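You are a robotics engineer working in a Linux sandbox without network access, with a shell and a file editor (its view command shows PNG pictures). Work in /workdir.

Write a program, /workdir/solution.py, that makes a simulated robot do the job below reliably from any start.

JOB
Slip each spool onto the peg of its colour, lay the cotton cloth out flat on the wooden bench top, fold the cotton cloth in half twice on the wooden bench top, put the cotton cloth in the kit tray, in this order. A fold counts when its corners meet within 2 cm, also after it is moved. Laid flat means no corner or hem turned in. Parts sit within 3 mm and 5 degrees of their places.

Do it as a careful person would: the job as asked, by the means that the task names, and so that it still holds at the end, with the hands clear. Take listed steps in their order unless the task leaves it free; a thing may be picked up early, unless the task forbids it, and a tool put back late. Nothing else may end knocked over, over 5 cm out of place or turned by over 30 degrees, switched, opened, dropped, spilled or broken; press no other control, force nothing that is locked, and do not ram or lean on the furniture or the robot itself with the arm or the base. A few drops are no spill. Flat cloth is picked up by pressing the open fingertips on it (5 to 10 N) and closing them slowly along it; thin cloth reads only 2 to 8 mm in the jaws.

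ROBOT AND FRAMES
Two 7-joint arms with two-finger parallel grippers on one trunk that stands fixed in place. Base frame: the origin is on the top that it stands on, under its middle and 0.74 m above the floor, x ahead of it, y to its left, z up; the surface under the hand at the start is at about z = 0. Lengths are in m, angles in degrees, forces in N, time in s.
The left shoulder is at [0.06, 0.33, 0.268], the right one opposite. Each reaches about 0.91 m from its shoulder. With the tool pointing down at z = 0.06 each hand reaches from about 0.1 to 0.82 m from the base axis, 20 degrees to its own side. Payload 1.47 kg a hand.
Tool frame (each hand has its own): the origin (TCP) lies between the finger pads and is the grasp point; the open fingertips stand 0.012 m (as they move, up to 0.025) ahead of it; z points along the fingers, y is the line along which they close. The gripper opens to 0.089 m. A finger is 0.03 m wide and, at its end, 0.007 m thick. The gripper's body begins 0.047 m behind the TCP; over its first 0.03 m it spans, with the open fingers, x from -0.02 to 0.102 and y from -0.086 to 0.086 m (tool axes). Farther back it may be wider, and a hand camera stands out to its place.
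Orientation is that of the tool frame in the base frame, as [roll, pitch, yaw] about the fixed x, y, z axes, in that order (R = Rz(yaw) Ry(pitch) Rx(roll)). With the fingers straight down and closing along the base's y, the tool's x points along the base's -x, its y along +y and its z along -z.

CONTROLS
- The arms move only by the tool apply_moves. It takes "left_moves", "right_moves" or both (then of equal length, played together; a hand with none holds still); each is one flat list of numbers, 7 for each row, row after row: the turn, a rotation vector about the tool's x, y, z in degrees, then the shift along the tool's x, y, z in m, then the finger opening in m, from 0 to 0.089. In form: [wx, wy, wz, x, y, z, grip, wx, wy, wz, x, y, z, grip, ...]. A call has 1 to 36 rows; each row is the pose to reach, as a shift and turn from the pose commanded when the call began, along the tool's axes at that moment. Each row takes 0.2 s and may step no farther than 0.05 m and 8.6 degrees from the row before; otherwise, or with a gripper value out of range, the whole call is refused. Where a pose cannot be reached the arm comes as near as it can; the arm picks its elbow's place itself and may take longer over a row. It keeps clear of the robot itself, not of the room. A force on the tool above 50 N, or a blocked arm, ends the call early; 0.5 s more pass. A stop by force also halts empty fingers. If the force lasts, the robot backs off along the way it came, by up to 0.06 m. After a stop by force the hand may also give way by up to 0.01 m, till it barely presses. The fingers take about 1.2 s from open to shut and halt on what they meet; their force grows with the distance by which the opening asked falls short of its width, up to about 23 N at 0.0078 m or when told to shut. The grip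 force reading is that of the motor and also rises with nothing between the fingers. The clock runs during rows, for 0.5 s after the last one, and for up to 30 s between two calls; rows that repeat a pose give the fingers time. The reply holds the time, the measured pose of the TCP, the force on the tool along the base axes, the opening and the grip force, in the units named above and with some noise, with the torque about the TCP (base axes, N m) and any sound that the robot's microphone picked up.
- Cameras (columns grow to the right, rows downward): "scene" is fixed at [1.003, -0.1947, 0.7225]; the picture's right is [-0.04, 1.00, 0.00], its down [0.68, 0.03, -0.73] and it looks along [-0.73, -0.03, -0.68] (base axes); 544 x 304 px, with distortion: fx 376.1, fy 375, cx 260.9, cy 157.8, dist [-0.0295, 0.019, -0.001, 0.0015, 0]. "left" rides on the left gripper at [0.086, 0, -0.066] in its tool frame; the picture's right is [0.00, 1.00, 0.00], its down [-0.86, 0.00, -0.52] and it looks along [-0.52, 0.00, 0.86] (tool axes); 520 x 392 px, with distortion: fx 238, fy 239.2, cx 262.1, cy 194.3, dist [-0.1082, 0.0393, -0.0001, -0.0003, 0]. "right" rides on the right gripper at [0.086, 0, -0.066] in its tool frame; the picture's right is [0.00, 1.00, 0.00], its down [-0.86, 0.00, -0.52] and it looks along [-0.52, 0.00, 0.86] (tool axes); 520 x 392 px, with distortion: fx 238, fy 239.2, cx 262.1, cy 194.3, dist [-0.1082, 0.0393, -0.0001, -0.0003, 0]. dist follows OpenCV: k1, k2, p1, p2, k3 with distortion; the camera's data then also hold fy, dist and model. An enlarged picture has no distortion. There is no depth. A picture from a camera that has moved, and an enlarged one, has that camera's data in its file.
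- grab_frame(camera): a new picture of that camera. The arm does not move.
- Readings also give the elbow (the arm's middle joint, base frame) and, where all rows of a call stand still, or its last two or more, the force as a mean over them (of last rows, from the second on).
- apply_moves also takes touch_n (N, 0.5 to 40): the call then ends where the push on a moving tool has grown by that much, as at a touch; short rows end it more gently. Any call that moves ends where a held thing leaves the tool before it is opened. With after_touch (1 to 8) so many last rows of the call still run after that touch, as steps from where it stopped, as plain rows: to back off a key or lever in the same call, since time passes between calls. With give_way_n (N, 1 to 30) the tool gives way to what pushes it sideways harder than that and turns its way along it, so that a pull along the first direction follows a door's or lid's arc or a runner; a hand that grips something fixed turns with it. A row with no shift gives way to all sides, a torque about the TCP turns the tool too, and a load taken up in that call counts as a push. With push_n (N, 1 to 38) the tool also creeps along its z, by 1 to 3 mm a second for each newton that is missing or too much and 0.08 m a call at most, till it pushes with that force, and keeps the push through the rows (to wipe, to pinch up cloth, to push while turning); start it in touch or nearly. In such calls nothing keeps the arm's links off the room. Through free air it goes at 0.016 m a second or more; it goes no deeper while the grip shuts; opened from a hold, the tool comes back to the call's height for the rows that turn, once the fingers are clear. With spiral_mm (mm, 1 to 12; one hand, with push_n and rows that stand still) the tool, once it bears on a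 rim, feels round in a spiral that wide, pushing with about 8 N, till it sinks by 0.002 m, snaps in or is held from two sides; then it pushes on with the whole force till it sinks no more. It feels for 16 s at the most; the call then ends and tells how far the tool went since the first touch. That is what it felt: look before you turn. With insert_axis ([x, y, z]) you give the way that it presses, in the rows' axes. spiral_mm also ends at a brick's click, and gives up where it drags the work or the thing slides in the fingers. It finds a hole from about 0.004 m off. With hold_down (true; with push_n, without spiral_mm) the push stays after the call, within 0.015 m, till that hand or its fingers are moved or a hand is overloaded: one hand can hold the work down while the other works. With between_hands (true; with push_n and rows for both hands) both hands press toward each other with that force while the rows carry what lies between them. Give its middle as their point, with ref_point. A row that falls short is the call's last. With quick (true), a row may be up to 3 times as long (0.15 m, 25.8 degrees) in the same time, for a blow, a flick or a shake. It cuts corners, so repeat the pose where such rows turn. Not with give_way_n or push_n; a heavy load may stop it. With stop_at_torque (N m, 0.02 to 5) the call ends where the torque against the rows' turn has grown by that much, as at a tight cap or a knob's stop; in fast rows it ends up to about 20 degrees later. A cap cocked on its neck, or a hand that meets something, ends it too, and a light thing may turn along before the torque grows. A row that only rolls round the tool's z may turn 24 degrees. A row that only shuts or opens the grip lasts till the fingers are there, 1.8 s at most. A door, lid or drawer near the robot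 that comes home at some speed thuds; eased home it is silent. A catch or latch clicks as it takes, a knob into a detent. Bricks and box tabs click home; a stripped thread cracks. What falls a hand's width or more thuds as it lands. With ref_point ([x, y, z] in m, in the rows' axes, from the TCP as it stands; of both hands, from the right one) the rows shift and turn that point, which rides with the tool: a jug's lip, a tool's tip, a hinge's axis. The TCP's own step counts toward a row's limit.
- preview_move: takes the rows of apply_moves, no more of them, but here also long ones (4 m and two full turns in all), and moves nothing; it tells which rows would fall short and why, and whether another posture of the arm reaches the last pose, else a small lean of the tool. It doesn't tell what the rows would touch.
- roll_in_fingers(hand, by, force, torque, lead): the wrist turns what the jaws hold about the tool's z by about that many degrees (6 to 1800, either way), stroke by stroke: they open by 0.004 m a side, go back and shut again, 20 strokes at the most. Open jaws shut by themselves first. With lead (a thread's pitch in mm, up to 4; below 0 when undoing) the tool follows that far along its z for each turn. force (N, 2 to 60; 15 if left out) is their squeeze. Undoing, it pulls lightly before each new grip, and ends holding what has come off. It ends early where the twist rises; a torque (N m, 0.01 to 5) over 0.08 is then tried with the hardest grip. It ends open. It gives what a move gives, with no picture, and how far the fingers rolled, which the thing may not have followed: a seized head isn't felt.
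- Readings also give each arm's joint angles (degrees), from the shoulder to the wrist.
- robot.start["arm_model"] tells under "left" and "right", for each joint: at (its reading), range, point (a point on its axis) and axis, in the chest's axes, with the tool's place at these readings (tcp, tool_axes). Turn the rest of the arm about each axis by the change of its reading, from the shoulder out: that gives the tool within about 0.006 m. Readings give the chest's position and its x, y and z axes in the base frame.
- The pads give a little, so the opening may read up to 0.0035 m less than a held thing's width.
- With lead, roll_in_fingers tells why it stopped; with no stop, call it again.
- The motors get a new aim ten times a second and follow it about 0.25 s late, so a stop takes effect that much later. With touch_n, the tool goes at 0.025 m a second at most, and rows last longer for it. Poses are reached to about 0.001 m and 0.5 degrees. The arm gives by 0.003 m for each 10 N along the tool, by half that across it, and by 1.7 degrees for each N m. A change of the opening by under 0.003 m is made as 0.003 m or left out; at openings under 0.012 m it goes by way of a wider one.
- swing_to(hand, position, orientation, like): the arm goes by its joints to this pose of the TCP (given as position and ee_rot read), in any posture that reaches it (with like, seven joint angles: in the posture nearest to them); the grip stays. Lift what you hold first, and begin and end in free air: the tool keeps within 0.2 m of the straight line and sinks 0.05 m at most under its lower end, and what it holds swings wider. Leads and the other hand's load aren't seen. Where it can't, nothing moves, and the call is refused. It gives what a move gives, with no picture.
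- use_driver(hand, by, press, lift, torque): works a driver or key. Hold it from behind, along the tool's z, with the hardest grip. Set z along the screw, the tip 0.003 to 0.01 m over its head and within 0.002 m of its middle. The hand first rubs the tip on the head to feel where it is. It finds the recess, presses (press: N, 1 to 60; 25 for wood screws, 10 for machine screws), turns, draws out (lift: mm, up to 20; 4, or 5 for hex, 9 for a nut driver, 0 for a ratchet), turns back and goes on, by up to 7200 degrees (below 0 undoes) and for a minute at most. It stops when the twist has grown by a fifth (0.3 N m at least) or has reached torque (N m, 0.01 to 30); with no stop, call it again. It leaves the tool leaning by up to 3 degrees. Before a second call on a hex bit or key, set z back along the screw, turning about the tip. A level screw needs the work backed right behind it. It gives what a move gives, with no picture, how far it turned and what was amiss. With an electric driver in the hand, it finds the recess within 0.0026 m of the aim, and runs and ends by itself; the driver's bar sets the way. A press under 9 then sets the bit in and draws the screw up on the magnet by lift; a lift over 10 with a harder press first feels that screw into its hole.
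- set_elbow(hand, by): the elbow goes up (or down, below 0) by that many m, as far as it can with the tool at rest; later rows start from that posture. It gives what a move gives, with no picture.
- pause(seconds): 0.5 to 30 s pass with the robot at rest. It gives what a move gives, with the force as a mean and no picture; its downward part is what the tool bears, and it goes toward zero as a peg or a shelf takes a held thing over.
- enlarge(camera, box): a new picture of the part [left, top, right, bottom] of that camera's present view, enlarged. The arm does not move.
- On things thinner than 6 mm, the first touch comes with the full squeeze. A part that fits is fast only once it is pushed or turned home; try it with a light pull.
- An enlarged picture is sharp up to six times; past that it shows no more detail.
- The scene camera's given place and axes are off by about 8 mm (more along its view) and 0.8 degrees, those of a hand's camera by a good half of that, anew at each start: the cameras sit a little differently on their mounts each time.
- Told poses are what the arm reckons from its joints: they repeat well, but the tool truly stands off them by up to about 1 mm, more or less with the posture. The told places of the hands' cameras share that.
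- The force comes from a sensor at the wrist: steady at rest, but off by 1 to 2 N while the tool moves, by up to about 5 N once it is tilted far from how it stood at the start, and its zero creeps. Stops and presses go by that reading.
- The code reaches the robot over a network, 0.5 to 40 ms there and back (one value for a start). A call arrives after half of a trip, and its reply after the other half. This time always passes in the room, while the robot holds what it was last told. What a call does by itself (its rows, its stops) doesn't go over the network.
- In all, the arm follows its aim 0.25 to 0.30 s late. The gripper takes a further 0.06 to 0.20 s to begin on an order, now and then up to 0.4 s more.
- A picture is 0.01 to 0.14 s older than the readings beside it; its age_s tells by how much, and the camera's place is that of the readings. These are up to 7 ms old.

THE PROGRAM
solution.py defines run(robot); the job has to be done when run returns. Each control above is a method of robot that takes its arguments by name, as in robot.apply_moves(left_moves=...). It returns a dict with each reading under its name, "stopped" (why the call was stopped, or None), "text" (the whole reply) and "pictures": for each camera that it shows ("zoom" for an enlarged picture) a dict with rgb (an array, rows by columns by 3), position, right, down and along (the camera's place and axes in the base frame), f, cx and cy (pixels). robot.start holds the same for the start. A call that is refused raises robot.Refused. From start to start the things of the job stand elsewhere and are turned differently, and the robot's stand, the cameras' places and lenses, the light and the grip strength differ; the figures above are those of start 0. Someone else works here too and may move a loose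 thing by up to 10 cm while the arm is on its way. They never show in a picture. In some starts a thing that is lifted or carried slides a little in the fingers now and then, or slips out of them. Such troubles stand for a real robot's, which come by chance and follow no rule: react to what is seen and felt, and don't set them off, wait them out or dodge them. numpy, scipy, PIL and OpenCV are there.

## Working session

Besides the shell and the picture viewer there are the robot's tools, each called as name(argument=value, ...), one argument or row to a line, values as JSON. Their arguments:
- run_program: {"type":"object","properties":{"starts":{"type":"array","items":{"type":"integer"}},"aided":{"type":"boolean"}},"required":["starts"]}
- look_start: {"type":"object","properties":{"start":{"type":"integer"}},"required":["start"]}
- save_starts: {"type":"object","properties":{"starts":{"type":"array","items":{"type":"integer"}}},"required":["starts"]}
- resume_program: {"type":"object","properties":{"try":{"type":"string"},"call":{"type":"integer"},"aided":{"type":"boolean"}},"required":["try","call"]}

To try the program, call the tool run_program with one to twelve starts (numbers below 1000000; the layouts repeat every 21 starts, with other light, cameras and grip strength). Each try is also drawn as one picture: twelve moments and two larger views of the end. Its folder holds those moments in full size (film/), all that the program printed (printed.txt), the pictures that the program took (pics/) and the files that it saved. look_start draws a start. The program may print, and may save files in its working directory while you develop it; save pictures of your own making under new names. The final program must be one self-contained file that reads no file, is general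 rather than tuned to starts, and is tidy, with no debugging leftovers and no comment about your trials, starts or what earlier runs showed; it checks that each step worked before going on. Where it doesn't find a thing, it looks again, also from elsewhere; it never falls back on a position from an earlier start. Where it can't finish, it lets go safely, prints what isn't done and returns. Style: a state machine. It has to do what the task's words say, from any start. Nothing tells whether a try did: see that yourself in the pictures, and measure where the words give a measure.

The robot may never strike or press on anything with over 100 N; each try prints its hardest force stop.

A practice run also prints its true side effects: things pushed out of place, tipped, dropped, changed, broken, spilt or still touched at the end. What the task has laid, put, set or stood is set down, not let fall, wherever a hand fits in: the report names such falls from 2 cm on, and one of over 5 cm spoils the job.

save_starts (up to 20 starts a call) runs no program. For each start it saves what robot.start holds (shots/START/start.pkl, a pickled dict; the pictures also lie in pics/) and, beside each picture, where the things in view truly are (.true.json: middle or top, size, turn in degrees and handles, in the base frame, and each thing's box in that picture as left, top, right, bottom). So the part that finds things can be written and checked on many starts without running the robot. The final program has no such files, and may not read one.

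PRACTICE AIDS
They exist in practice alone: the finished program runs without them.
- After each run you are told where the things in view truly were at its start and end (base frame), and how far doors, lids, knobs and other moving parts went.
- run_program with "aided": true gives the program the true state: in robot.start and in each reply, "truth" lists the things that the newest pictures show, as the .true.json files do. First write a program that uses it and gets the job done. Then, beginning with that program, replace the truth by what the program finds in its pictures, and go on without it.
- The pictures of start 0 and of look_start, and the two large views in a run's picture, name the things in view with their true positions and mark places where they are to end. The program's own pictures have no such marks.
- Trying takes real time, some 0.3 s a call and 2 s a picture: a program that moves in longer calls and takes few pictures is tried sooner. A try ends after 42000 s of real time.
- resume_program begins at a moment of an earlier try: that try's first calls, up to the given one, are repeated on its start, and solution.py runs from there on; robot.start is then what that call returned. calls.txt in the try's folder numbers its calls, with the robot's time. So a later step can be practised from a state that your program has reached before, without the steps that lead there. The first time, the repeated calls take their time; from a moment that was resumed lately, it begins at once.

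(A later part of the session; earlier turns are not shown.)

```bash
cd /workdir; cat src/f_spools.py src/i_job.py
```

```text
# ---------------------------------------------------------------- putting spools on pegs

class Spools:
    """Heights here are those of the middle of the finger pads."""
    LOOK, CARRY, OVER_PEG, HOLD = 0.135, 0.104, 0.09, 0.04
    SEATED = 0.06
    JAWS = 0.056
    TILTS = range(0, 33, 4)
    TIP_UP = 76

    def __init__(self, rig, place):
        self.rig, self.place, self.eyes = rig, place, place.eyes
        self.hand = min(HANDS, key=lambda h: dist(rig.arm[h].base, place.tray.centre))

    def way(self, spot, z, tilt, **more):
        """The pads over this spot, with the fingers tilted towards the arm's base."""
        azimuth = self.rig.arm[self.hand].azimuth(spot)
        lean = -tilt * towards(azimuth)
        return dict(p=[*spot, z] - 0.012 * tool_axes(azimuth + 180, *lean)[:, 2], yaw=azimuth + 180, lean=lean, **more)

    def height(self):
        return self.rig.position(self.hand)[2] + 0.012 * self.rig.axes(self.hand)[2, 2]

    def tilt_for(self, *spots):
        """The least tilt with which the hand can go down at each of these spots in turn."""
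        for tilt in self.TILTS:
            if self.rig.can({self.hand: [self.way(spot, z, tilt) for spot in spots for z in (self.CARRY, self.HOLD, self.CARRY + 0.01)]}):
                return tilt
        raise Trouble('a spool or its peg is out of reach')

    def holds(self):
        return self.rig.grip[self.hand] < 0.01 and 0.026 < self.rig.width(self.hand) < 0.04

    def mount(self, spot):
        """Takes the spool that stands at about this spot to the peg of its colour."""
        rig, hand = self.rig, self.hand
        if not any(self.place.alone(hand, self.way(spot, self.LOOK, tilt, grip=self.JAWS)) for tilt in self.TILTS):
            raise Trouble('a spool is out of reach')
        view = self.eyes.close(hand, spot, 0.035, (TRAY_FLOOR, SPOOL_TOP))
        spot = min(find_spools(view, spot, 0.035), key=lambda seen: dist(seen, spot), default=None)
        colour = None if spot is None else twine_colour(view, spot)
        if colour is None:
            raise Trouble('the spool is not where it was')
        tilt = self.tilt_for(spot, self.place.tray.pegs[colour])
        rig.go({hand: [self.way(spot, self.CARRY, tilt), self.way(spot, 0.068, tilt, step=0.02)]})
        rig.go({hand: self.way(spot, self.HOLD, tilt, step=0.005)}, touch_n=7)
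        rig.move({hand: dict(grip=0.0)})
        try:
            self.deliver(colour, tilt)
        except Trouble:
            self.put_down(tilt)
            raise
        rig.move({hand: dict(grip=0.045)})
        rig.go({hand: dict(z=self.CARRY + 0.012)})

    def deliver(self, colour, tilt):
        rig, hand = self.rig, self.hand
        for _ in range(3):
            if not self.holds():
                raise Trouble('no spool in the fingers')
            peg = self.place.tray.pegs[colour]
            rig.go({hand: [dict(z=max(rig.position(hand)[2], self.CARRY + 0.012)), self.way(peg, self.CARRY, tilt)]})
            view = self.eyes.close(hand, peg, 0.04, (TRAY_FLOOR,))
            found = [seen for seen, own in find_discs(view, peg, 0.05) if own == colour]
            if not found:
                self.place.see_tray(hand, grip=0.0)
            elif self.slip_on(found[0], tilt):
                return
        raise Trouble('the spool does not go onto its peg')

    def slip_on(self, peg, tilt):
        rig, hand = self.rig, self.hand
        rig.go({hand: [self.way(peg, self.CARRY - 0.004, tilt), dict(rows=2)]})
        for force in (3, 9):
            if self.height() > self.SEATED:
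                rig.move({hand: dict(z=0.05, step=0.004)}, touch_n=force)
        if self.height() > self.SEATED and self.holds():
            rig.move({hand: dict(rows=4)}, push_n=8, spiral_mm=5, insert_axis=(-rig.axes(hand)[2]).tolist())
        if self.HOLD + 0.004 < self.height() < 0.079:
            rig.move({hand: dict(z=0.05, step=0.004)}, touch_n=6)
        return self.holds() and self.height() < self.SEATED

    def put_down(self, tilt):
        """Stands a spool that is still in the fingers on a free part of the tray's floor."""
        rig, hand, tray = self.rig, self.hand, self.place.tray
        if self.holds():
            spots = [tray.bay + 0.07 * (i * tray.along + j * tray.across) for i, j in itertools.product((-1, 0, 1), repeat=2)]
            spots.sort(key=lambda spot: -min([dist(spot, other) for other in tray.loose], default=0))
            for spot in spots:
                ways = [dict(z=max(rig.position(hand)[2], self.CARRY + 0.012)), self.way(spot, self.CARRY, tilt)]
                if rig.can({hand: ways}, {hand: dict(z=0.045)}):
                    rig.move({hand: ways})
                    break
            rig.move({hand: dict(z=0.045, step=0.005)}, touch_n=3)
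        rig.move({hand: dict(grip=self.JAWS)})

    def stand_up(self, view, colour):
        """Takes a toppled spool round its twine, tips it upright by leaning the hand the other way, and stands it in the tray."""
        tray = self.place.tray
        spot, _ = find_toppled(view, tray.centre, 0.3, colour, tray.pegs[colour])
        spot, axis = find_toppled(self.place.look(spot, 0.06), spot, 0.06, colour, tray.pegs[colour])
        with self.rig.minding(tray.spool_balls()):
            lean = self.take_toppled(spot, axis) or self.take_toppled(spot, axis + 90)
            if not lean:
                raise Trouble('the fingers did not get hold of the toppled spool')
            try:
                self.stand(self.TIP_UP - lean)
            except Trouble:
                self.put_down(0)
                raise

    def take_toppled(self, spot, axis):
        """Grips across this axis with the fingers leaning along it. Returns that lean if they hold the spool."""
        rig, hand = self.rig, self.hand
        for lean, yaw in itertools.product((28, 20, 14), (axis, axis + 180)):
            way = dict(tip=[*(spot + 0.005 * towards(yaw)), 0.011], yaw=yaw, lean=lean * towards(yaw), grip=self.JAWS, step=0.005)
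            if self.place.alone(hand, at_height(way, 0.06), {hand: way}):
                rig.move({hand: way}, touch_n=4)
                rig.move({hand: dict(grip=0.0)})
                held = self.holds()
                rig.go({hand: [dict(grip=0.0 if held else self.JAWS), dict(z=0.1, step=0.02)]})
                return lean if held else None
        raise Trouble('the toppled spool is out of reach')

    def stand(self, lean):
        rig, hand, bay = self.rig, self.hand, self.place.tray.bay
        for turn in (180, 135, -135, 90, -90, 45, -45, 25, -25):
            yaw = rig.arm[hand].azimuth(bay) + turn
            way = dict(tip=[*(bay - 0.04 * towards(yaw)), 0.01], yaw=yaw, lean=-lean * towards(yaw), step=0.004)
            off = {hand: [dict(grip=self.JAWS), dict(by=[*(0.03 * towards(yaw)), 0.045], step=0.015), dict(z=0.14)]}
            if self.place.alone(hand, at_height(way, 0.09), {hand: way}, off):
                rig.go({hand: at_height(way, 0.042, step=0.015)})
                rig.move({hand: way}, touch_n=3)
                rig.move({hand: dict(grip=self.JAWS)})
                return rig.go(off)
        raise Trouble('there is no way to stand the spool up')


# ---------------------------------------------------------------- the state machine

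class Job:
    """Each state is a method that returns the name of the next state; a step with the cloth returns nothing and is followed by 'inspect'."""
    LIMITS = dict(survey=3, mount_spools=12, feel_edge=6, inspect=160, spread=45, haul=40, smooth=16, fold_once=8, bring_out=24,
                  fold_twice=8, turn_round=6, stow=6, finish=2)
    SHAPES = dict(spread=((0.34, 0.38), (0.342, 0.38), 0.014), flat=((0.342, 0.38), (0.342, 0.38), 0.009),
                  puckered=((0.338, 0.38), (0.342, 0.38), 0.014), strip=((0.165, 0.186), (0.34, 0.372), 0.02),
                  packet=((0.16, 0.19), (0.16, 0.192), 0.02), stowed=((0.13, 0.195), (0.155, 0.205), 0.025))
    FOLDED = 'strip', 'packet', 'stowed'
    PATIENCE = 8

    def __init__(self, robot):
        self.rig = Rig(robot)
        self.place = Workplace(self.rig)
        self.fingers = Fingers(self.rig, self.place)
        self.spreading, self.brink = (part(self.rig, self.place, self.fingers) for part in (Spreading, Brink))
        self.folding, self.stowing = (part(self.rig, self.place, self.fingers, self.brink) for part in (Folding, Stowing))
        self.visits = collections.Counter()
        self.cloth = self.corners = self.ends = None
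        self.form, self.failures, self.steps = 'spread', 0, []
        self.done = dict.fromkeys(('spools on their pegs', 'cloth laid quite flat', 'cloth folded twice', 'cloth in the tray'), False)

    def survey(self):
        self.place.survey(aside=0.03 * (self.visits['survey'] - 1))
        return 'mount_spools'

    def mount_spools(self):
        view = self.place.see_tray(wide=self.visits['mount_spools'] > 3)
        tray, spools = self.place.tray, Spools(self.rig, self.place)
        empty = [colour for colour in tray.colours if colour not in tray.filled]
        self.done['spools on their pegs'] = not empty
        if not empty:
            return 'feel_edge'
        if not tray.loose:
            spools.stand_up(view, empty[0])
        while tray.loose:
            spools.mount(tray.loose.pop(0))
        return 'mount_spools'

    def feel_edge(self):
        self.place.feel_front()
        return 'inspect'

    def inspect(self):
        """Looks at the cloth, checks that it has the form that the step before was to give it, and picks the next step."""
        self.cloth = self.place.see_cloth(0.17 if self.form in ('packet', 'stowed') else 0.25, 0 if self.spreading.laid else None)
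        self.place.mind_tray()
        tray, folded = self.place.tray, self.form in self.FOLDED
        overhangs, inside = self.cloth.outline[:, 0].max() > self.rig.front - 0.003, tray.holds(self.cloth.outline)
        if self.form == 'packet' and tray.distance(self.cloth.centre) < 0.04:
            self.form = 'stowed'
        self.corners = self.cloth.rectangle(*self.SHAPES[self.form], droop=0.02 * (overhangs and folded))
        if self.corners is None or self.failures >= 3 or self.form == 'stowed' and not inside:
            if folded:
                self.spreading.expect_layers()
            self.form, self.corners = 'spread', None
        self.done.update({'cloth folded twice': self.form in ('packet', 'stowed'), 'cloth in the tray': inside})
        if self.form == 'stowed':
            return 'finish'
        return self.after_folding() if self.form in self.FOLDED else self.before_folding(overhangs)

    def before_folding(self, overhangs):
        self.done['cloth laid quite flat'] = self.cloth.rectangle(*self.SHAPES['flat']) is not None
        if overhangs and self.failures < 2 and self.steps[-2:] != ['haul'] * 2 and max(self.spreading.hauls(self.cloth).values()) > -0.03:
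            return 'haul'
        return 'spread' if self.corners is None else 'smooth' if self.form == 'spread' else 'fold_once'

    def after_folding(self):
        self.ends = self.brink.ends(self.corners, SIZE if self.form == 'strip' else SIZE / 2)
        if self.steps[-1] == 'fold_twice':
            return 'turn_round'
        if not self.brink.ready(*self.ends, tries=self.steps[-2:].count('bring_out')):
            return 'bring_out'
        return 'fold_twice' if self.form == 'strip' else 'stow'

    def spread(self):
        self.spreading.spread(self.cloth, skip=self.failures % 3)

    def haul(self):
        self.spreading.haul(self.cloth)

    def smooth(self):
        """A small pucker that outlasts many layings and smoothings is put up with."""
        self.spreading.smooth(self.corners, singly=self.failures > 0)
        self.form = 'flat' if self.visits['smooth'] <= 6 else 'puckered'

    def fold_once(self):
        self.folding.first(self.corners)
        self.form = 'strip'

    def bring_out(self):
        self.brink.bring(*self.ends)

    def fold_twice(self):
        self.folding.second(*self.ends)
        self.form = 'packet'

    def turn_round(self):
        self.stowing.turn_round(*self.ends)

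    def stow(self):
        self.stowing.stow(self.ends[1])

    def finish(self):
        self.rig.reach({hand: self.place.parked(hand) for hand in HANDS})
        return 'end'

    def recover(self, state):
        """Lets go of what is held, and returns the state to go on with."""
        early = state in ('survey', 'mount_spools', 'feel_edge')
        with contextlib.suppress(Trouble):
            if early:
                self.rig.rise(HANDS, 0.13)
            else:
                self.failures += 1
                self.fingers.let_go(self.spreading.home())
        return state if early or state == 'finish' else 'inspect'

    def run(self):
        state = 'survey'
        while self.visits[state] < self.LIMITS.get(state, 0) and self.failures < self.PATIENCE:
            self.visits[state] += 1
            try:
                following = getattr(self, state)()
                if following is None:
                    self.steps.append(state)
                    self.failures = 0
                state = following or 'inspect'
            except Trouble as trouble:
                print(f'{state}: {trouble}')
                state = self.recover(state)
        missing = [part for part, done in self.done.items() if not done]
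        print('Not done: ' + ', '.join(missing) if missing else 'The job is done.')


def run(robot):
    Job(robot).run()
```

```bash
cd /workdir; sed -n 335,425p src/a_arms.py; cat /tmp/cal.py; cat /tmp/x.py; cat dev/build.sh; cat runs/053_start143/log.txt | head -150
```

```text
    def _send(self, rows, options):
        moves = {}
        for hand, own in rows.items():
            rot, here, flat = self.axes(hand), self.position(hand), []
            for row in own:
                flat += [*Rotation.from_matrix(rot.T @ tool_axes(*row[3:6])).as_rotvec(degrees=True),
                         *(rot.T @ (row[:3] - here)), np.clip(row[6], 0, OPEN)]
            moves[hand + '_moves'] = [round(float(x), 5) for x in flat]
        stopped = self.call('apply_moves', **moves, **options)['stopped']
        for hand, own in rows.items():
            self.grip[hand] = min(self.width(hand), OPEN) if stopped and own[-1][6] > 0.01 else own[-1][6]
        if not stopped and 'push_n' not in options and any(dist(self.position(hand), own[-1][:3]) > 0.015 for hand, own in rows.items()):
            return 'the arm fell short'
        return stopped

    def go(self, ways, **options):
        stopped = self.move(ways, **options)
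        if stopped:
            raise Trouble(stopped)

    def open(self, hands, grip):
        self._send({hand: np.array([[*self.pose(hand)[:6], grip]] * 2) for hand in hands}, {})

    def posture(self, hand, pose):
        """Joints for the pose with the elbow up, or None."""
        arm = self.arm[hand]
        wrist = pose[:3] - Arm.LENGTH * tool_axes(*pose[3:6])[:, 2]
        azimuth = arm.azimuth(wrist)
        q = [-SIDE[hand] * azimuth, -15, 0, 125, 0, 65, 0]
        for share in np.linspace(1, 0, 1 + int(np.linalg.norm(pose[4:6]) / 25), endpoint=False)[::-1]:
            rot = tool_axes(azimuth + 180, *(share * pose[4:6]))
            q = arm.inverse(q, wrist + Arm.LENGTH * rot[:, 2], rot, steps=25, free=np.arange(7) != 2)
            if q is None:
                return None
        q[6] = wrap(q[6] + SIDE[hand] * (pose[3] - azimuth - 180))
        return q if np.all(arm.excess(q) < 0) else None

    def gap_in(self, state):
        return self.gap({h: self.arm[h].balls(q, pose[6]) for h, (pose, q) in state.items()})

    def stance(self, ways, spare=0.0):
        """The state with the hands at these waypoints and the elbows up, or None if that is not safe."""
        for recline in (29, 21, 12) if any(way.get('ease') for way in ways.values()) else (29,):
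            state = self.state()
            for hand, way in ways.items():
                pose = self.pose_at(hand, way, recline)
                state[hand] = pose, self.posture(hand, pose)
            if all(q is not None for _, q in state.values()) and self.gap_in(state) >= spare:
                return state
        return None

    def _swung(self, swings, state):
        """The state after these swings, given as (hand, pose, joints), or None if one of them is not safe."""
        state = dict(state)
        least = min(0.0, self.gap_in(state) - 0.004)
        for hand, pose, last in swings:
            if any(hand == other and np.abs(last - q).max() < 4 for other, q in self.barred):
                return None
            first = state[hand][1]
            for share in np.linspace(0.1, 1, 10):
                state[hand] = pose, first + share * (last - first)
                if self.gap_in(state) < least:
                    return None
        return state

    def swing(self, hand, pose, q):
        """Returns whether the robot found a way there; where it did not, it is not asked again."""
        orientation = Rotation.from_matrix(tool_axes(*pose[3:6])).as_euler('xyz', degrees=True)
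        try:
            reply = self.call('swing_to', hand=hand, position=pose[:3].tolist(), orientation=orientation.tolist(), like=q.tolist())
        except Trouble:
            self.barred.append((hand, q))
            return False
        if reply['stopped']:
            raise Trouble(reply['stopped'])
        return True

    def _lifts(self, hands, z):
        """Stages that take those of the hands up that are lower than z, and the state after them."""
        stages, state = [], self.state()
        for hand in hands:
            if state[hand][0][2] < z - 0.01:
                outward = 0.04 * towards(self.arm[hand].azimuth(state[hand][0]))
                for more in ({}, dict(lean=(0, 0)), dict(by=[*-outward, 0]), dict(by=[*outward, 0])):
                    stage = {hand: dict(z=z, ease=True, **more)}
                    after = self.can(stage, state=state)
                    if after:
                        stages, state = stages + [stage], after
                        break
        return stages, state

import sys; sys.path.insert(0,'/workdir/dev')
from vis import *
def wg(chart, view):
    rgb, inside = view.sample(chart.points, 0.0)
    soft=blur(rgb,1); raw=soft*view.wood
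    clipped=(raw[...,0]>250)&(raw[...,1]>1.03*raw[...,2])&(raw[...,1]>200)
    wood = cv2.erode((inside & (is_wood(soft)|clipped)).astype(np.uint8), disc(2)).astype(np.float32)
    light = np.log(rgb[..., 1:].mean(-1))
    grain = (blur(light, 0.8) - blur(light * wood, 4) / (blur(wood, 4) + 1e-6)) * wood
    return np.clip(grain, -0.04, 0.04), wood > 0
ns['wood_grain']=wg
d='/workdir/runs/052_start175'
ims=[]
for hand in HANDS:
  fs=sorted(glob.glob(f'{d}/k*_survey_{hand}.pkl'))
  for grp in (fs[:4],fs[4:8],fs[8:]):
    views=[load(f,np.zeros(6)) for f in grp]
    chart = Chart([0.42, 0.3 * SIDE[hand]], [0.3, 0.55], 0.002)
    fix=calibrate(views,chart,np.linalg.norm(chart.points-[0.356,0.22],axis=-1)>0.2)
    print(hand,len(grp),None if fix is None else (fix[:3]*1000,np.degrees(fix[3:])))
    if fix is not None:
        vs=[v.refixed(fix) for v in views]
        print('  edges',bench_edges(vs, Chart([0.5, -0.5], [0.25, 0.5], 0.002)) if hand=='right' else bench_edges(vs, Chart([0.5, 0.0], [0.25, 0.4], 0.002)))
    if hand=='right' and not ims:
        for v in views: ims.append(np.clip(wg(chart,v)[0]*3000+128,0,255))
montage(ims,4,1)
sys.path.insert(0,'/workdir/dev'); from world import world; w=world(7); print(w['front'],w['right'])
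MAX_REAL = 4200
#!/bin/bash
# build.sh        -> dev/try.py (with hooks) ; build.sh dev -> solution.py with hooks ; build.sh final -> solution.py without
cd /workdir; cat src/*.py dev/hooks.py $2 > dev/try.py
[ "$1" = dev ] && cp dev/try.py solution.py
[ "$1" = final ] && cat src/*.py > solution.py
true
STATE survey t 0 real 0
  [1] t=2.1 r swing p=[0.4502, -0.4007, 0.2795] o=[-110, 0, 0] F=[0.1, 0.1, 0.0] w=0.0887 gf=0.1 j=[-9, -16, -1, 124, 0, 71, -80]  
  [2] t=4.6 l swing p=[0.4498, 0.4004, 0.2798] o=[110, 0, 0] F=[-0.1, 0.1, 0.1] w=0.0887 gf=0.0 j=[-9, -16, -1, 125, 0, 71, -80]  
  [5] t=7.2 r swing p=[0.4498, -0.2794, 0.4002] o=[180, -4, -2] F=[0.2, 0.0, 0.2] w=0.0887 gf=0.0 j=[6, -11, 2, 100, -1, 95, 8]  
  [6] t=9.7 l swing p=[0.4503, 0.2801, 0.4003] o=[180, -4, 3] F=[0.2, 0.4, 0.2] w=0.0887 gf=0.0 j=[5, -11, 3, 100, -1, 95, 8]  
  [9] t=12.2 r swing p=[0.4797, -0.1798, 0.28] o=[110, 0, 0] F=[0.0, -0.3, -0.2] w=0.0887 gf=0.1 j=[14, -6, 5, 115, 0, 71, 89]  
  [10] t=14.5 l swing p=[0.4798, 0.1804, 0.2801] o=[-110, 0, 0] F=[0.1, 0.1, 0.1] w=0.0887 gf=0.1 j=[14, -6, 6, 115, 1, 71, 89]  
  [13] t=16.1 l p=[0.4999, 0.1594, 0.1696] o=[-140, 0, 0] F=[0.0, 0.3, 0.0] w=0.0887 gf=0.1 j=[15, 4, 7, 122, -1, 53, 62]  
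  [13] t=16.1 r p=[0.4995, -0.1595, 0.1695] o=[140, -1, 0] F=[-0.2, 0.0, 0.2] w=0.0887 gf=0.1 j=[15, 4, 6, 122, 0, 54, 61]  
SURVEY front 621 right -565 tray [345, 282] cloth [294, -399] {'left': ([6, 4, -5], [0.16, -0.02, -0.44]), 'right': ([-2, -2, 1], [-0.2, -0.38, -0.1])}
STATE mount_spools t 16.1 real 29
  [16] t=22.2 l p=[0.3806, 0.2764, 0.3672] o=[171, 2, 0] F=[0.0, 0.0, 0.2] w=0.0887 gf=0.0 j=[20, -31, -8, 123, -4, 86, 4]  
  [16] t=22.2 r p=[0.478, -0.3667, 0.2706] o=[175, 0, 0] F=[0.1, -0.1, -0.1] w=0.0887 gf=0.1 j=[9, -12, -13, 122, -3, 69, 2]  
  [18] t=23.5 r swing p=[0.4781, -0.3664, 0.2696] o=[175, 0, 0] F=[0.0, -0.3, 0.2] w=0.0887 gf=0.0 j=[-4, -11, -1, 122, 0, 69, 0]  
  [19] t=25.0 l swing p=[0.2709, 0.3454, 0.16] o=[-176, -22, -2] F=[0.1, 0.5, 0.8] w=0.0887 gf=0.1 j=[-4, -28, 0, 153, 0, 77, 0]  
  [20] t=26.3 l p=[0.2717, 0.3451, 0.1465] o=[-176, -16, -1] F=[-0.3, 0.4, 0.7] w=0.056 gf=0.0 j=[-4, -33, 0, 159, 0, 70, 0]  
  [22] t=27.5 l p=[0.2702, 0.3453, 0.0798] o=[-176, -12, -1] F=[0.0, 0.3, 0.6] w=0.056 gf=0.0 j=[-4, -28, 0, 168, 0, 52, 0]  
  [23] t=29.3 l p=[0.2711, 0.345, 0.0515] o=[-176, -12, -1] F=[-0.1, 0.1, 0.6] w=0.056 gf=0.1 j=[-4, -21, 0, 170, 0, 44, 0] touch_n=7 
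  [24] t=30.6 l p=[0.2713, 0.3449, 0.0517] o=[-176, -12, -1] F=[-0.1, -0.1, 1.0] w=0.034 gf=26.9 j=[-4, -21, 0, 170, 0, 44, 0]  
  [25] t=32.6 l p=[0.4824, 0.2535, 0.1161] o=[170, -12, 2] F=[0.0, 0.6, 0.5] w=0.032 gf=0.8 j=[4, 10, 7, 123, -2, 59, 1]  
  [27] t=33.1 l p=[0.4822, 0.2534, 0.1152] o=[170, -12, 2] F=[0.2, 0.2, 0.7] w=0.0 gf=11.2 j=[4, 10, 7, 123, -2, 59, 1]  STOP stopped in row 1 (left hand): the held thing left the tool; the commanded pose is now the measured one
SLIP_ON failed (None, [479.9, 254.1], 12, (0.1035))
  [28] t=34.6 l p=[0.4823, 0.2534, 0.1151] o=[170, -12, 2] F=[-0.1, 0.3, 0.4] w=0.056 gf=0.1 j=[4, 10, 7, 123, -2, 59, 1]  
TROUBLE stopped in row 1 (left hand): the held thing left the tool; the commanded pose is now the measured one ['mount_spools:1983', 'mount:1205', 'deliver:1223', 'g:2175', 'slip_on:1229', 'go:353'] lwall-4
TRUE trouble call 28 [[195, -486, 18], [284, -458, 36], [349, -481, 3], [255, -304, 1]] open 0.23 top 0.073 spread [95, 200]
mount_spools: stopped in row 1 (left hand): the held thing left the tool; the commanded pose is now the measured one
  [29] t=35.4 l p=[0.482, 0.2534, 0.1305] o=[170, -12, 2] F=[-0.1, 0.4, 0.2] w=0.056 gf=0.0 j=[4, 8, 7, 122, -1, 62, 1]  
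STATE mount_spools t 35.4 real 55
  [30] t=38.0 l p=[0.3869, 0.2723, 0.3662] o=[170, 2, 0] F=[0.1, 0.0, 0.0] w=0.0887 gf=0.1 j=[3, -29, 5, 122, 2, 86, -2]  
  [32] t=39.6 l swing p=[0.2657, 0.2137, 0.1594] o=[150, -14, 8] F=[0.1, 0.5, 0.1] w=0.0887 gf=0.0 j=[30, -29, 0, 154, 0, 71, 0]  
  [33] t=41.4 l p=[0.2644, 0.2138, 0.1476] o=[150, -3, 2] F=[-0.1, -0.1, 0.0] w=0.0555 gf=0.0 j=[30, -41, 0, 164, 0, 60, 0]  
  [35] t=42.6 l p=[0.2628, 0.2151, 0.0804] o=[150, 0, 0] F=[0.0, 0.0, 0.3] w=0.0555 gf=0.0 j=[30, -34, 0, 174, 0, 40, 0]  
  [36] t=44.4 l p=[0.2638, 0.2148, 0.0522] o=[151, 0, 0] F=[0.0, 0.1, 0.1] w=0.0555 gf=0.2 j=[29, -27, 0, 176, 0, 31, 0] touch_n=7 
  [37] t=45.7 l p=[0.2637, 0.2148, 0.0522] o=[151, 0, 0] F=[-0.1, 0.1, 0.5] w=0.034 gf=26.8 j=[29, -27, 0, 176, 0, 31, 0]  
  [38] t=48.6 l p=[0.4753, 0.3728, 0.1153] o=[-174, 0, 0] F=[-0.1, 0.1, -0.2] w=0.034 gf=26.6 j=[10, 0, -16, 137, 0, 43, 0]  
  [40] t=50.6 l p=[0.4755, 0.3744, 0.1115] o=[-174, 0, 0] F=[0.0, 0.1, -0.1] w=0.034 gf=26.6 j=[9, 0, -16, 138, 0, 42, 0]  
  [41] t=54.6 l p=[0.4757, 0.3743, 0.0521] o=[-174, 0, 0] F=[0.1, 0.0, 0.7] w=0.034 gf=26.8 j=[9, 9, -15, 140, 4, 32, -3] touch_n=3 STOP stopped in row 16 (left hand): the force on the tool changed by as much as was asked; the commanded pose now l
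SLIP_ON (True_, [474.8, 373.9], 0, (0.0401))
  [42] t=55.6 l p=[0.4757, 0.3743, 0.052] o=[-174, 0, 0] F=[-0.2, -0.2, 0.2] w=0.0447 gf=0.0 j=[9, 9, -15, 140, 4, 32, -3]  
  [43] t=56.7 l p=[0.475, 0.3747, 0.1165] o=[-174, 0, 0] F=[0.3, 0.2, 0.2] w=0.0447 gf=0.0 j=[9, 0, -15, 137, 0, 43, 0]  
  [44] t=58.2 l p=[0.3634, 0.2284, 0.1467] o=[161, 0, 0] F=[0.3, 0.2, -0.2] w=0.056 gf=0.0 j=[21, -23, -2, 154, -1, 49, 1]  
  [46] t=59.5 l p=[0.3624, 0.2288, 0.079] o=[162, 0, 0] F=[-0.1, 0.2, -0.1] w=0.056 gf=0.1 j=[21, -13, -2, 158, -1, 35, 1]  
  [47] t=61.2 l p=[0.3636, 0.2282, 0.0526] o=[162, 0, 0] F=[0.0, -0.1, 0.2] w=0.056 gf=0.0 j=[21, -7, -2, 159, -1, 28, 0] touch_n=7 
  [48] t=62.6 l p=[0.3636, 0.2282, 0.0527] o=[161, 0, 0] F=[0.1, 0.2, 0.3] w=0.0335 gf=26.7 j=[21, -8, -2, 160, 0, 28, 0]  
  [49] t=65.1 l p=[0.4772, 0.3129, 0.1164] o=[178, 0, 0] F=[0.1, 0.1, -0.3] w=0.0335 gf=26.6 j=[12, 0, -10, 137, 0, 43, 0]  
  [51] t=67.1 l p=[0.4774, 0.3143, 0.1118] o=[178, 0, 0] F=[0.1, -0.1, 0.0] w=0.0335 gf=26.5 j=[12, 0, -10, 138, 0, 42, 0]  
  [52] t=71.1 l p=[0.4774, 0.3145, 0.053] o=[178, 0, 0] F=[0.0, 0.0, 0.9] w=0.0333 gf=26.5 j=[12, 9, -9, 140, 2, 32, -1] touch_n=3 STOP stopped in row 16 (left hand): the force on the tool changed by as much as was asked; the commanded pose now l
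SLIP_ON (True_, [477.5, 313.4], 0, (0.041))
  [53] t=72.3 l p=[0.4773, 0.3145, 0.0529] o=[178, 0, 0] F=[0.1, -0.1, 0.2] w=0.0445 gf=0.0 j=[12, 9, -9, 140, 2, 32, -1]  
  [54] t=73.2 l p=[0.4777, 0.3153, 0.116] o=[178, 0, 0] F=[0.2, 0.1, -0.2] w=0.0445 gf=0.1 j=[12, 0, -9, 137, -1, 43, 0]  
  [55] t=74.5 l p=[0.3698, 0.3238, 0.1473] o=[179, 0, 0] F=[0.7, 0.3, 0.4] w=0.056 gf=0.0 j=[9, -26, -8, 155, -5, 50, 4]  
  [57] t=75.8 l p=[0.3694, 0.324, 0.0798] o=[179, 0, 0] F=[0.1, -0.1, 0.1] w=0.056 gf=0.1 j=[10, -15, -10, 160, -4, 35, 2]  
  [58] t=77.5 l p=[0.3695, 0.3239, 0.0513] o=[179, 0, 0] F=[0.1, 0.0, 0.3] w=0.056 gf=0.0 j=[10, -9, -10, 161, -3, 28, 3] touch_n=7 
  [59] t=78.9 l p=[0.3698, 0.3238, 0.0516] o=[179, 0, 0] F=[0.1, -0.3, 0.5] w=0.034 gf=26.8 j=[10, -9, -10, 161, -3, 28, 3]  
  [60] t=80.8 l p=[0.4815, 0.1928, 0.1165] o=[162, 0, 0] F=[0.0, 0.2, 0.0] w=0.0 gf=1.4 j=[19, 4, -1, 132, 0, 44, 1]  STOP stopped in row 6 (left hand): the held thing left the tool; the commanded pose is now the measured one
  [61] t=82.4 l p=[0.4819, 0.1927, 0.1167] o=[162, 0, 0] F=[0.0, 0.1, 0.2] w=0.056 gf=0.1 j=[19, 4, -1, 132, 0, 44, 1]  
TROUBLE stopped in row 6 (left hand): the held thing left the tool; the commanded pose is now the measured one ['mount_spools:1983', 'mount:1205', 'deliver:1218', 'go:353'] lwall-9
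TRUE trouble call 61 [[195, -486, 18], [284, -458, 36], [349, -481, 3], [255, -304, 1]] open 0.23 top 0.073 spread [95, 200]
mount_spools: stopped in row 6 (left hand): the held thing left the tool; the commanded pose is now the measured one
  [62] t=83.2 l p=[0.4809, 0.1931, 0.1296] o=[162, 0, 0] F=[0.0, 0.0, -0.3] w=0.056 gf=0.0 j=[19, 3, -1, 131, 0, 46, 1]  
STATE mount_spools t 83.2 real 125
  [63] t=84.9 l p=[0.3869, 0.2723, 0.3675] o=[170, 2, 0] F=[0.2, -0.1, 0.0] w=0.0887 gf=0.0 j=[14, -29, -3, 122, -2, 86, 2]  
  [65] t=86.7 l p=[0.3986, 0.2693, 0.147] o=[170, 0, 0] F=[0.0, 0.2, -0.3] w=0.056 gf=0.0 j=[14, -18, -4, 149, -1, 49, 1]  
  [67] t=88.0 l p=[0.4002, 0.2688, 0.0793] o=[169, 0, 0] F=[0.2, 0.0, -0.1] w=0.056 gf=0.0 j=[14, -8, -4, 154, -1, 34, 0]  
  [68] t=89.7 l p=[0.3985, 0.2701, 0.0521] o=[170, 0, 0] F=[0.1, 0.1, 0.0] w=0.056 gf=0.1 j=[14, -3, -4, 155, 0, 28, 0] touch_n=7 
  [69] t=91.3 l p=[0.3986, 0.2701, 0.0523] o=[170, 0, 0] F=[-0.1, 0.1, 0.2] w=0.0333 gf=27.1 j=[14, -3, -4, 155, 0, 28, 0]  
  [70] t=93.4 l p=[0.4802, 0.254, 0.1155] o=[170, 0, 0] F=[0.1, 0.1, -0.1] w=0.0333 gf=26.2 j=[14, 2, -4, 135, 0, 43, 0]  
  [72] t=96.0 l p=[0.388, 0.271, 0.3662] o=[170, 1, 0] F=[0.1, 0.1, -0.4] w=0.0328 gf=26.9 j=[15, -29, -4, 122, -2, 86, 2]  
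  [74] t=99.0 l p=[0.4791, 0.254, 0.1175] o=[170, 0, 0] F=[0.4, 0.0, -0.3] w=0.0328 gf=26.9 j=[15, 1, -4, 136, 0, 43, 0]  
  [76] t=100.8 l p=[0.3866, 0.2722, 0.3664] o=[170, 1, 0] F=[0.3, 0.1, -0.6] w=0.0328 gf=26.5 j=[16, -29, -4, 121, -2, 86, 2]  
  [78] t=103.0 l p=[0.48, 0.2536, 0.1168] o=[169, 0, 0] F=[0.3, 0.1, -0.3] w=0.0328 gf=26.8 j=[15, 1, -5, 135, 1, 43, -1]  
  [80] t=105.7 l p=[0.386, 0.2705, 0.3666] o=[170, 2, 0] F=[0.2, -0.2, -0.4] w=0.0328 gf=26.8 j=[14, -29, -3, 122, -2, 86, 2]  
  [82] t=107.9 l p=[0.3927, 0.2099, 0.1163] o=[160, 0, 0] F=[0.2, 0.0, 0.1] w=0.0328 gf=26.5 j=[20, -12, 0, 150, 0, 42, 0]  
  [83] t=111.5 l p=[0.3925, 0.2096, 0.0521] o=[160, 0, 0] F=[0.1, 0.2, 0.2] w=0.0328 gf=26.7 j=[20, -1, 0, 153, -1, 29, 1] touch_n=3 STOP stopped in row 15 (left hand): the force on the tool changed by as much as was asked; the commanded pose now l
  [84] t=112.8 l p=[0.3925, 0.2095, 0.0521] o=[160, 0, 0] F=[0.2, -0.1, -0.3] w=0.056 gf=0.0 j=[20, -1, 0, 153, -1, 29, 1]  
TROUBLE the spool does not go onto its peg ['mount_spools:1983', 'mount:1205', 'deliver:1225'] lwall-146
TRUE trouble call 84 [[195, -486, 18], [284, -458, 36], [349, -481, 3], [255, -304, 1]] open 0.23 top 0.073 spread [95, 200]
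mount_spools: the spool does not go onto its peg
  [85] t=113.8 l p=[0.3925, 0.2102, 0.1298] o=[160, 0, 0] F=[0.3, 0.1, -0.3] w=0.056 gf=0.0 j=[20, -14, 0, 149, 0, 45, 0]  
STATE mount_spools t 113.8 real 176
  [86] t=116.0 l p=[0.3561, 0.2785, 0.4525] o=[170, 8, -2] F=[0.2, -0.2, -0.4] w=0.0887 gf=0.1 j=[14, -36, -2, 113, -1, 94, 2]  
  [88] t=118.5 l p=[0.3925, 0.2085, 0.1466] o=[160, 0, 0] F=[0.2, -0.3, 0.0] w=0.056 gf=0.0 j=[20, -16, 1, 148, 0, 48, 0]  
  [90] t=119.7 l p=[0.3933, 0.2083, 0.081] o=[160, 0, 0] F=[0.2, -0.1, 0.1] w=0.056 gf=0.1 j=[19, -6, 1, 152, 0, 35, 0]  
  [91] t=121.5 l p=[0.3923, 0.2079, 0.0518] o=[160, 0, 0] F=[0.1, 0.0, -0.1] w=0.056 gf=0.0 j=[19, -1, 1, 153, 0, 28, 0] touch_n=7 
  [92] t=122.8 l p=[0.392, 0.2079, 0.0514] o=[160, 0, 0] F=[0.0, -0.1, 0.2] w=0.0328 gf=27.2 j=[19, -1, 1, 153, 0, 28, 0]  
  [93] t=125.1 l p=[0.4792, 0.2544, 0.1156] o=[170, 0, 0] F=[0.4, 0.0, -0.3] w=0.0328 gf=26.6 j=[14, 1, -4, 136, 0, 43, 0]  
  [95] t=127.8 l p=[0.3875, 0.274, 0.3681] o=[170, 2, -1] F=[0.4, 0.0, -0.1] w=0.0328 gf=26.7 j=[13, -29, -2, 122, -1, 86, 1]  
  [97] t=129.9 l p=[0.4795, 0.254, 0.1158] o=[170, 0, 0] F=[0.1, -0.3, 0.0] w=0.0328 gf=26.8 j=[13, 1, -2, 136, 0, 43, 0]  
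  [99] t=131.8 l p=[0.3859, 0.2729, 0.3657] o=[170, 1, 0] F=[0.0, -0.2, -0.5] w=0.0328 gf=27.3 j=[14, -29, -3, 122, -2, 86, 1]  
  [101] t=134.0 l p=[0.4809, 0.254, 0.117] o=[170, 0, 0] F=[0.0, 0.0, -0.2] w=0.0328 gf=26.7 j=[14, 2, -4, 135, 0, 43, 0]  
  [103] t=135.9 l p=[0.3872, 0.2725, 0.3668] o=[170, 1, -1] F=[0.3, -0.3, -0.5] w=0.0328 gf=26.8 j=[13, -29, -3, 121, -1, 86, 1]  
  [105] t=138.8 l p=[0.3948, 0.2105, 0.1168] o=[160, 0, 0] F=[0.3, -0.1, -0.3] w=0.0328 gf=27.0 j=[19, -12, 1, 150, 0, 42, 0]  
  [106] t=142.5 l p=[0.3945, 0.2105, 0.0513] o=[160, 0, 0] F=[0.0, 0.0, 0.6] w=0.0328 gf=27.0 j=[19, -1, 1, 153, -1, 28, 1] touch_n=3 STOP stopped in row 15 (left hand): the force on the tool changed by as much as was asked; the commanded pose now l
  [107] t=144.7 l p=[0.3934, 0.2107, 0.0503] o=[160, 0, 0] F=[0.3, -0.1, -0.1] w=0.056 gf=0.1 j=[19, -1, 1, 153, -1, 28, 1]  
TROUBLE the spool does not go onto its peg ['mount_spools:1983', 'mount:1205', 'deliver:1225'] lwall-145
TRUE trouble call 107 [[195, -486, 18], [284, -458, 36], [349, -481, 3], [255, -304, 1]] open 0.23 top 0.073 spread [95, 200]
mount_spools: the spool does not go onto its peg
  [108] t=145.6 l p=[0.3928, 0.2112, 0.1305] o=[160, 0, 0] F=[0.1, 0.1, -0.2] w=0.056 gf=0.0 j=[18, -14, 1, 149, 0, 45, 0]  
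STATE mount_spools t 145.6 real 217
  [109] t=147.8 l p=[0.3574, 0.2783, 0.452] o=[170, 8, -1] F=[0.3, -0.2, -0.7] w=0.0887 gf=0.0 j=[13, -35, -2, 113, -1, 94, 2]  
  [111] t=150.1 l p=[0.3958, 0.2087, 0.1471] o=[160, 0, 0] F=[0.0, -0.1, 0.1] w=0.0555 gf=0.0 j=[17, -15, 3, 147, 1, 48, -1]  
  [113] t=151.4 l p=[0.3946, 0.2089, 0.0808] o=[160, 0, 0] F=[0.4, -0.2, 0.1] w=0.0555 gf=0.1 j=[17, -6, 3, 152, 0, 34, 0]  
  [114] t=153.1 l p=[0.3933, 0.2091, 0.0514] o=[160, 0, 0] F=[-0.1, 0.3, 0.1] w=0.0555 gf=0.0 j=[17, -1, 3, 152, 0, 29, 0] touch_n=7 
  [115] t=154.5 l p=[0.3935, 0.209, 0.0513] o=[160, 0, 0] F=[0.2, 0.2, 0.2] w=0.0328 gf=27.1 j=[17, -1, 3, 152, 0, 29, 0]  
  [116] t=156.1 l p=[0.4804, 0.2544, 0.1154] o=[170, 0, 0] F=[-0.3, -0.1, -0.5] w=0.0328 gf=27.1 j=[12, 2, -1, 135, 0, 43, 0]  
  [118] t=157.9 l p=[0.3854, 0.272, 0.3669] o=[170, 2, 0] F=[0.1, -0.1, -0.7] w=0.0328 gf=25.9 j=[13, -30, -2, 122, -1, 86, 1]  
  [120] t=160.1 l p=[0.4802, 0.2531, 0.1161] o=[170, 0, 0] F=[-0.4, 0.0, 0.0] w=0.0328 gf=26.7 j=[13, 2, -2, 135, 0, 43, 0]  
  [122] t=162.0 l p=[0.3867, 0.2726, 0.3668] o=[170, 1, 0] F=[0.2, -0.2, -1.0] w=0.0328 gf=26.9 j=[12, -29, -2, 122, -1, 86, 0]  
  [124] t=164.2 l p=[0.4808, 0.2542, 0.1167] o=[170, 0, 0] F=[0.0, 0.2, 0.1] w=0.0328 gf=27.2 j=[12, 2, -2, 135, 0, 43, 0]  
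  [126] t=166.2 l p=[0.3871, 0.2717, 0.3667] o=[170, 2, 0] F=[0.1, -0.4, -0.2] w=0.0328 gf=27.3 j=[13, -29, -2, 122, -1, 86, 1]  
  [128] t=168.4 l p=[0.3933, 0.2087, 0.1164] o=[161, 0, 0] F=[-0.4, 0.0, -0.4] w=0.0328 gf=26.5 j=[18, -12, 2, 150, 1, 42, 0]  
  [129] t=172.0 l p=[0.3932, 0.209, 0.0514] o=[161, 0, 0] F=[0.1, 0.0, 0.4] w=0.0328 gf=27.0 j=[17, -1, 3, 152, 0, 29, 0] touch_n=3 STOP stopped in row 15 (left hand): the force on the tool changed by as much as was asked; the commanded pose now l
  [130] t=173.2 l p=[0.3932, 0.209, 0.0514] o=[161, 0, 0] F=[0.3, -0.1, -0.1] w=0.056 gf=0.0 j=[17, -1, 3, 152, 0, 29, 0]  
TROUBLE the spool does not go onto its peg ['mount_spools:1983', 'mount:1205', 'deliver:1225'] lwall-145
TRUE trouble call 130 [[195, -486, 18], [284, -458, 36], [349, -481, 3], [255, -304, 1]] open 0.23 top 0.073 spread [95, 200]
mount_spools: the spool does not go onto its peg
  [131] t=174.1 l p=[0.3922, 0.209, 0.1303] o=[160, 0, 0] F=[0.4, -0.1, -0.2] w=0.056 gf=0.0 j=[17, -14, 3, 149, 1, 45, 0]  
STATE mount_spools t 174.1 real 253
  [132] t=176.3 l p=[0.357, 0.2783, 0.452] o=[170, 8, -1] F=[0.1, -0.1, -0.5] w=0.0885 gf=0.0 j=[12, -36, -1, 113, -1, 94, 1]  
  [134] t=178.6 l p=[0.3931, 0.206, 0.1472] o=[160, 0, 0] F=[0.1, -0.3, 0.2] w=0.0555 gf=0.0 j=[16, -16, 4, 147, 1, 48, -1]  
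  [136] t=179.9 l p=[0.3929, 0.207, 0.0802] o=[160, 0, 0] F=[0.0, -0.2, -0.3] w=0.0555 gf=0.0 j=[16, -6, 4, 152, 2, 35, -1]  
  [137] t=181.6 l p=[0.3931, 0.2066, 0.0512] o=[160, 0, 0] F=[0.3, -0.1, -0.1] w=0.0555 gf=0.2 j=[16, -1, 5, 153, 0, 28, 0] touch_n=7 
  [138] t=183.2 l p=[0.3932, 0.2066, 0.0524] o=[160, 0, 0] F=[0.2, 0.0, -0.1] w=0.0328 gf=27.1 j=[16, -1, 5, 153, 0, 28, 0]  
  [139] t=185.5 l p=[0.4792, 0.2535, 0.1157] o=[170, 0, 0] F=[0.1, -0.1, -0.1] w=0.0328 gf=27.0 j=[10, 2, 0, 135, 0, 43, 0]  
  [141] t=188.1 l p=[0.3863, 0.2721, 0.3662] o=[170, 1, 0] F=[0.2, -0.2, -0.3] w=0.0328 gf=27.0 j=[12, -29, -2, 122, -1, 86, 1]  
  [143] t=190.3 l p=[0.4811, 0.2543, 0.1167] o=[170, 1, 0] F=[0.2, 0.0, -0.4] w=0.0328 gf=27.3 j=[12, 1, -2, 136, 0, 43, 0]  
  [145] t=192.2 l p=[0.3867, 0.2727, 0.3664] o=[170, 1, 0] F=[0.4, -0.3, -0.3] w=0.0328 gf=26.7 j=[11, -29, -1, 121, 0, 86, 0]  
  [147] t=194.4 l p=[0.4809, 0.2532, 0.1169] o=[170, 0, 0] F=[0.2, -0.4, -0.1] w=0.0328 gf=26.6 j=[11, 1, -1, 135, 0, 43, 0]  
  [149] t=196.4 l p=[0.387, 0.2728, 0.3675] o=[170, 1, 0] F=[0.3, -0.3, -0.6] w=0.0328 gf=27.0 j=[12, -29, -2, 121, -1, 86, 1]  
  [151] t=198.7 l p=[0.3928, 0.2091, 0.1154] o=[160, 0, 0] F=[0.1, 0.0, -0.2] w=0.0328 gf=26.6 j=[17, -12, 3, 150, 1, 42, -1]  
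  [152] t=202.4 l p=[0.3932, 0.2087, 0.0515] o=[160, 0, 0] F=[-0.6, 0.0, 0.8] w=0.0328 gf=27.2 j=[16, -1, 4, 153, 1, 28, 0] touch_n=3 STOP stopped in row 15 (left hand): the force on the tool changed by as much as was asked; the commanded pose now l
  [153] t=203.6 l p=[0.3932, 0.2087, 0.0514] o=[160, 0, 0] F=[-0.1, 0.1, 0.1] w=0.056 gf=0.0 j=[16, -1, 4, 153, 1, 28, 0]  
TROUBLE the spool does not go onto its peg ['mount_spools:1983', 'mount:1205', 'deliver:1225'] lwall-145
TRUE trouble call 153 [[195, -486, 18], [284, -458, 36], [349, -481, 3], [255, -304, 1]] open 0.23 top 0.073 spread [95, 200]
mount_spools: the spool does not go onto its peg
  [154] t=204.5 l p=[0.3935, 0.2089, 0.1295] o=[160, 0, 0] F=[0.2, -0.1, -0.2] w=0.056 gf=0.1 j=[16, -14, 4, 149, 2, 44, -1]  
STATE mount_spools t 204.5 real 290
  [155] t=206.7 l p=[0.3557, 0.2771, 0.4531] o=[170, 8, -1] F=[0.2, -0.3, -0.8] w=0.0887 gf=0.1 j=[11, -36, 0, 113, 0, 94, 0]  
  [157] t=209.0 l p=[0.3931, 0.2069, 0.1467] o=[160, 0, 0] F=[0.0, -0.8, 0.4] w=0.0555 gf=0.1 j=[15, -15, 5, 147, 2, 48, -2]  
  [159] t=210.3 l p=[0.392, 0.2079, 0.0808] o=[160, 0, 0] F=[0.2, -0.1, -0.1] w=0.0555 gf=0.1 j=[15, -6, 5, 152, 1, 35, -1]  
  [160] t=212.0 l p=[0.3921, 0.2077, 0.0513] o=[160, 0, 0] F=[0.3, 0.1, -0.1] w=0.0555 gf=0.1 j=[15, -1, 6, 153, 0, 28, 0] touch_n=7 
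  [161] t=213.4 l p=[0.392, 0.2076, 0.0512] o=[160, 0, 0] F=[0.2, -0.1, 0.1] w=0.0328 gf=27.0 j=[15, -1, 6, 153, 0, 28, 0]  
  [162] t=215.0 l p=[0.4809, 0.2539, 0.1159] o=[169, 0, 0] F=[-0.2, 0.3, -0.6] w=0.0328 gf=27.1 j=[10, 2, 1, 135, 0, 43, 0]  
  [164] t=216.9 l p=[0.3856, 0.2716, 0.3666] o=[170, 1, 0] F=[0.1, -0.2, -0.3] w=0.0328 gf=26.9 j=[11, -29, -1, 122, 0, 86, 0]  
  [166] t=219.1 l p=[0.482, 0.2544, 0.1173] o=[170, 0, 0] F=[0.0, -0.1, 0.1] w=0.0328 gf=27.0 j=[11, 2, 0, 135, 0, 44, 1]  
  [168] t=221.1 l p=[0.3866, 0.2738, 0.3662] o=[170, 1, 0] F=[-0.1, -0.3, -0.6] w=0.0328 gf=27.4 j=[10, -29, 0, 122, 0, 86, -1]  
  [170] t=223.4 l p=[0.4798, 0.2528, 0.1162] o=[169, 0, 0] F=[0.1, -0.3, -0.6] w=0.0328 gf=26.9 j=[10, 1, 0, 136, 0, 43, 0]  
  [172] t=225.3 l p=[0.388, 0.2716, 0.3667] o=[170, 1, 0] F=[0.0, -0.3, -0.9] w=0.0328 gf=26.7 j=[10, -29, 0, 121, 0, 86, 0]  
  [174] t=227.5 l p=[0.3935, 0.2101, 0.1168] o=[160, 0, 0] F=[0.0, -0.2, -0.1] w=0.0328 gf=26.7 j=[15, -12, 5, 150, 1, 42, -1]  
  [175] t=231.2 l p=[0.3929, 0.2101, 0.0512] o=[160, 0, 0] F=[-0.1, -0.1, 0.9] w=0.0328 gf=26.7 j=[15, -1, 5, 152, 0, 29, 0] touch_n=3 STOP stopped in row 15 (left hand): the force on the tool changed by as much as was asked; the commanded pose now l
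```

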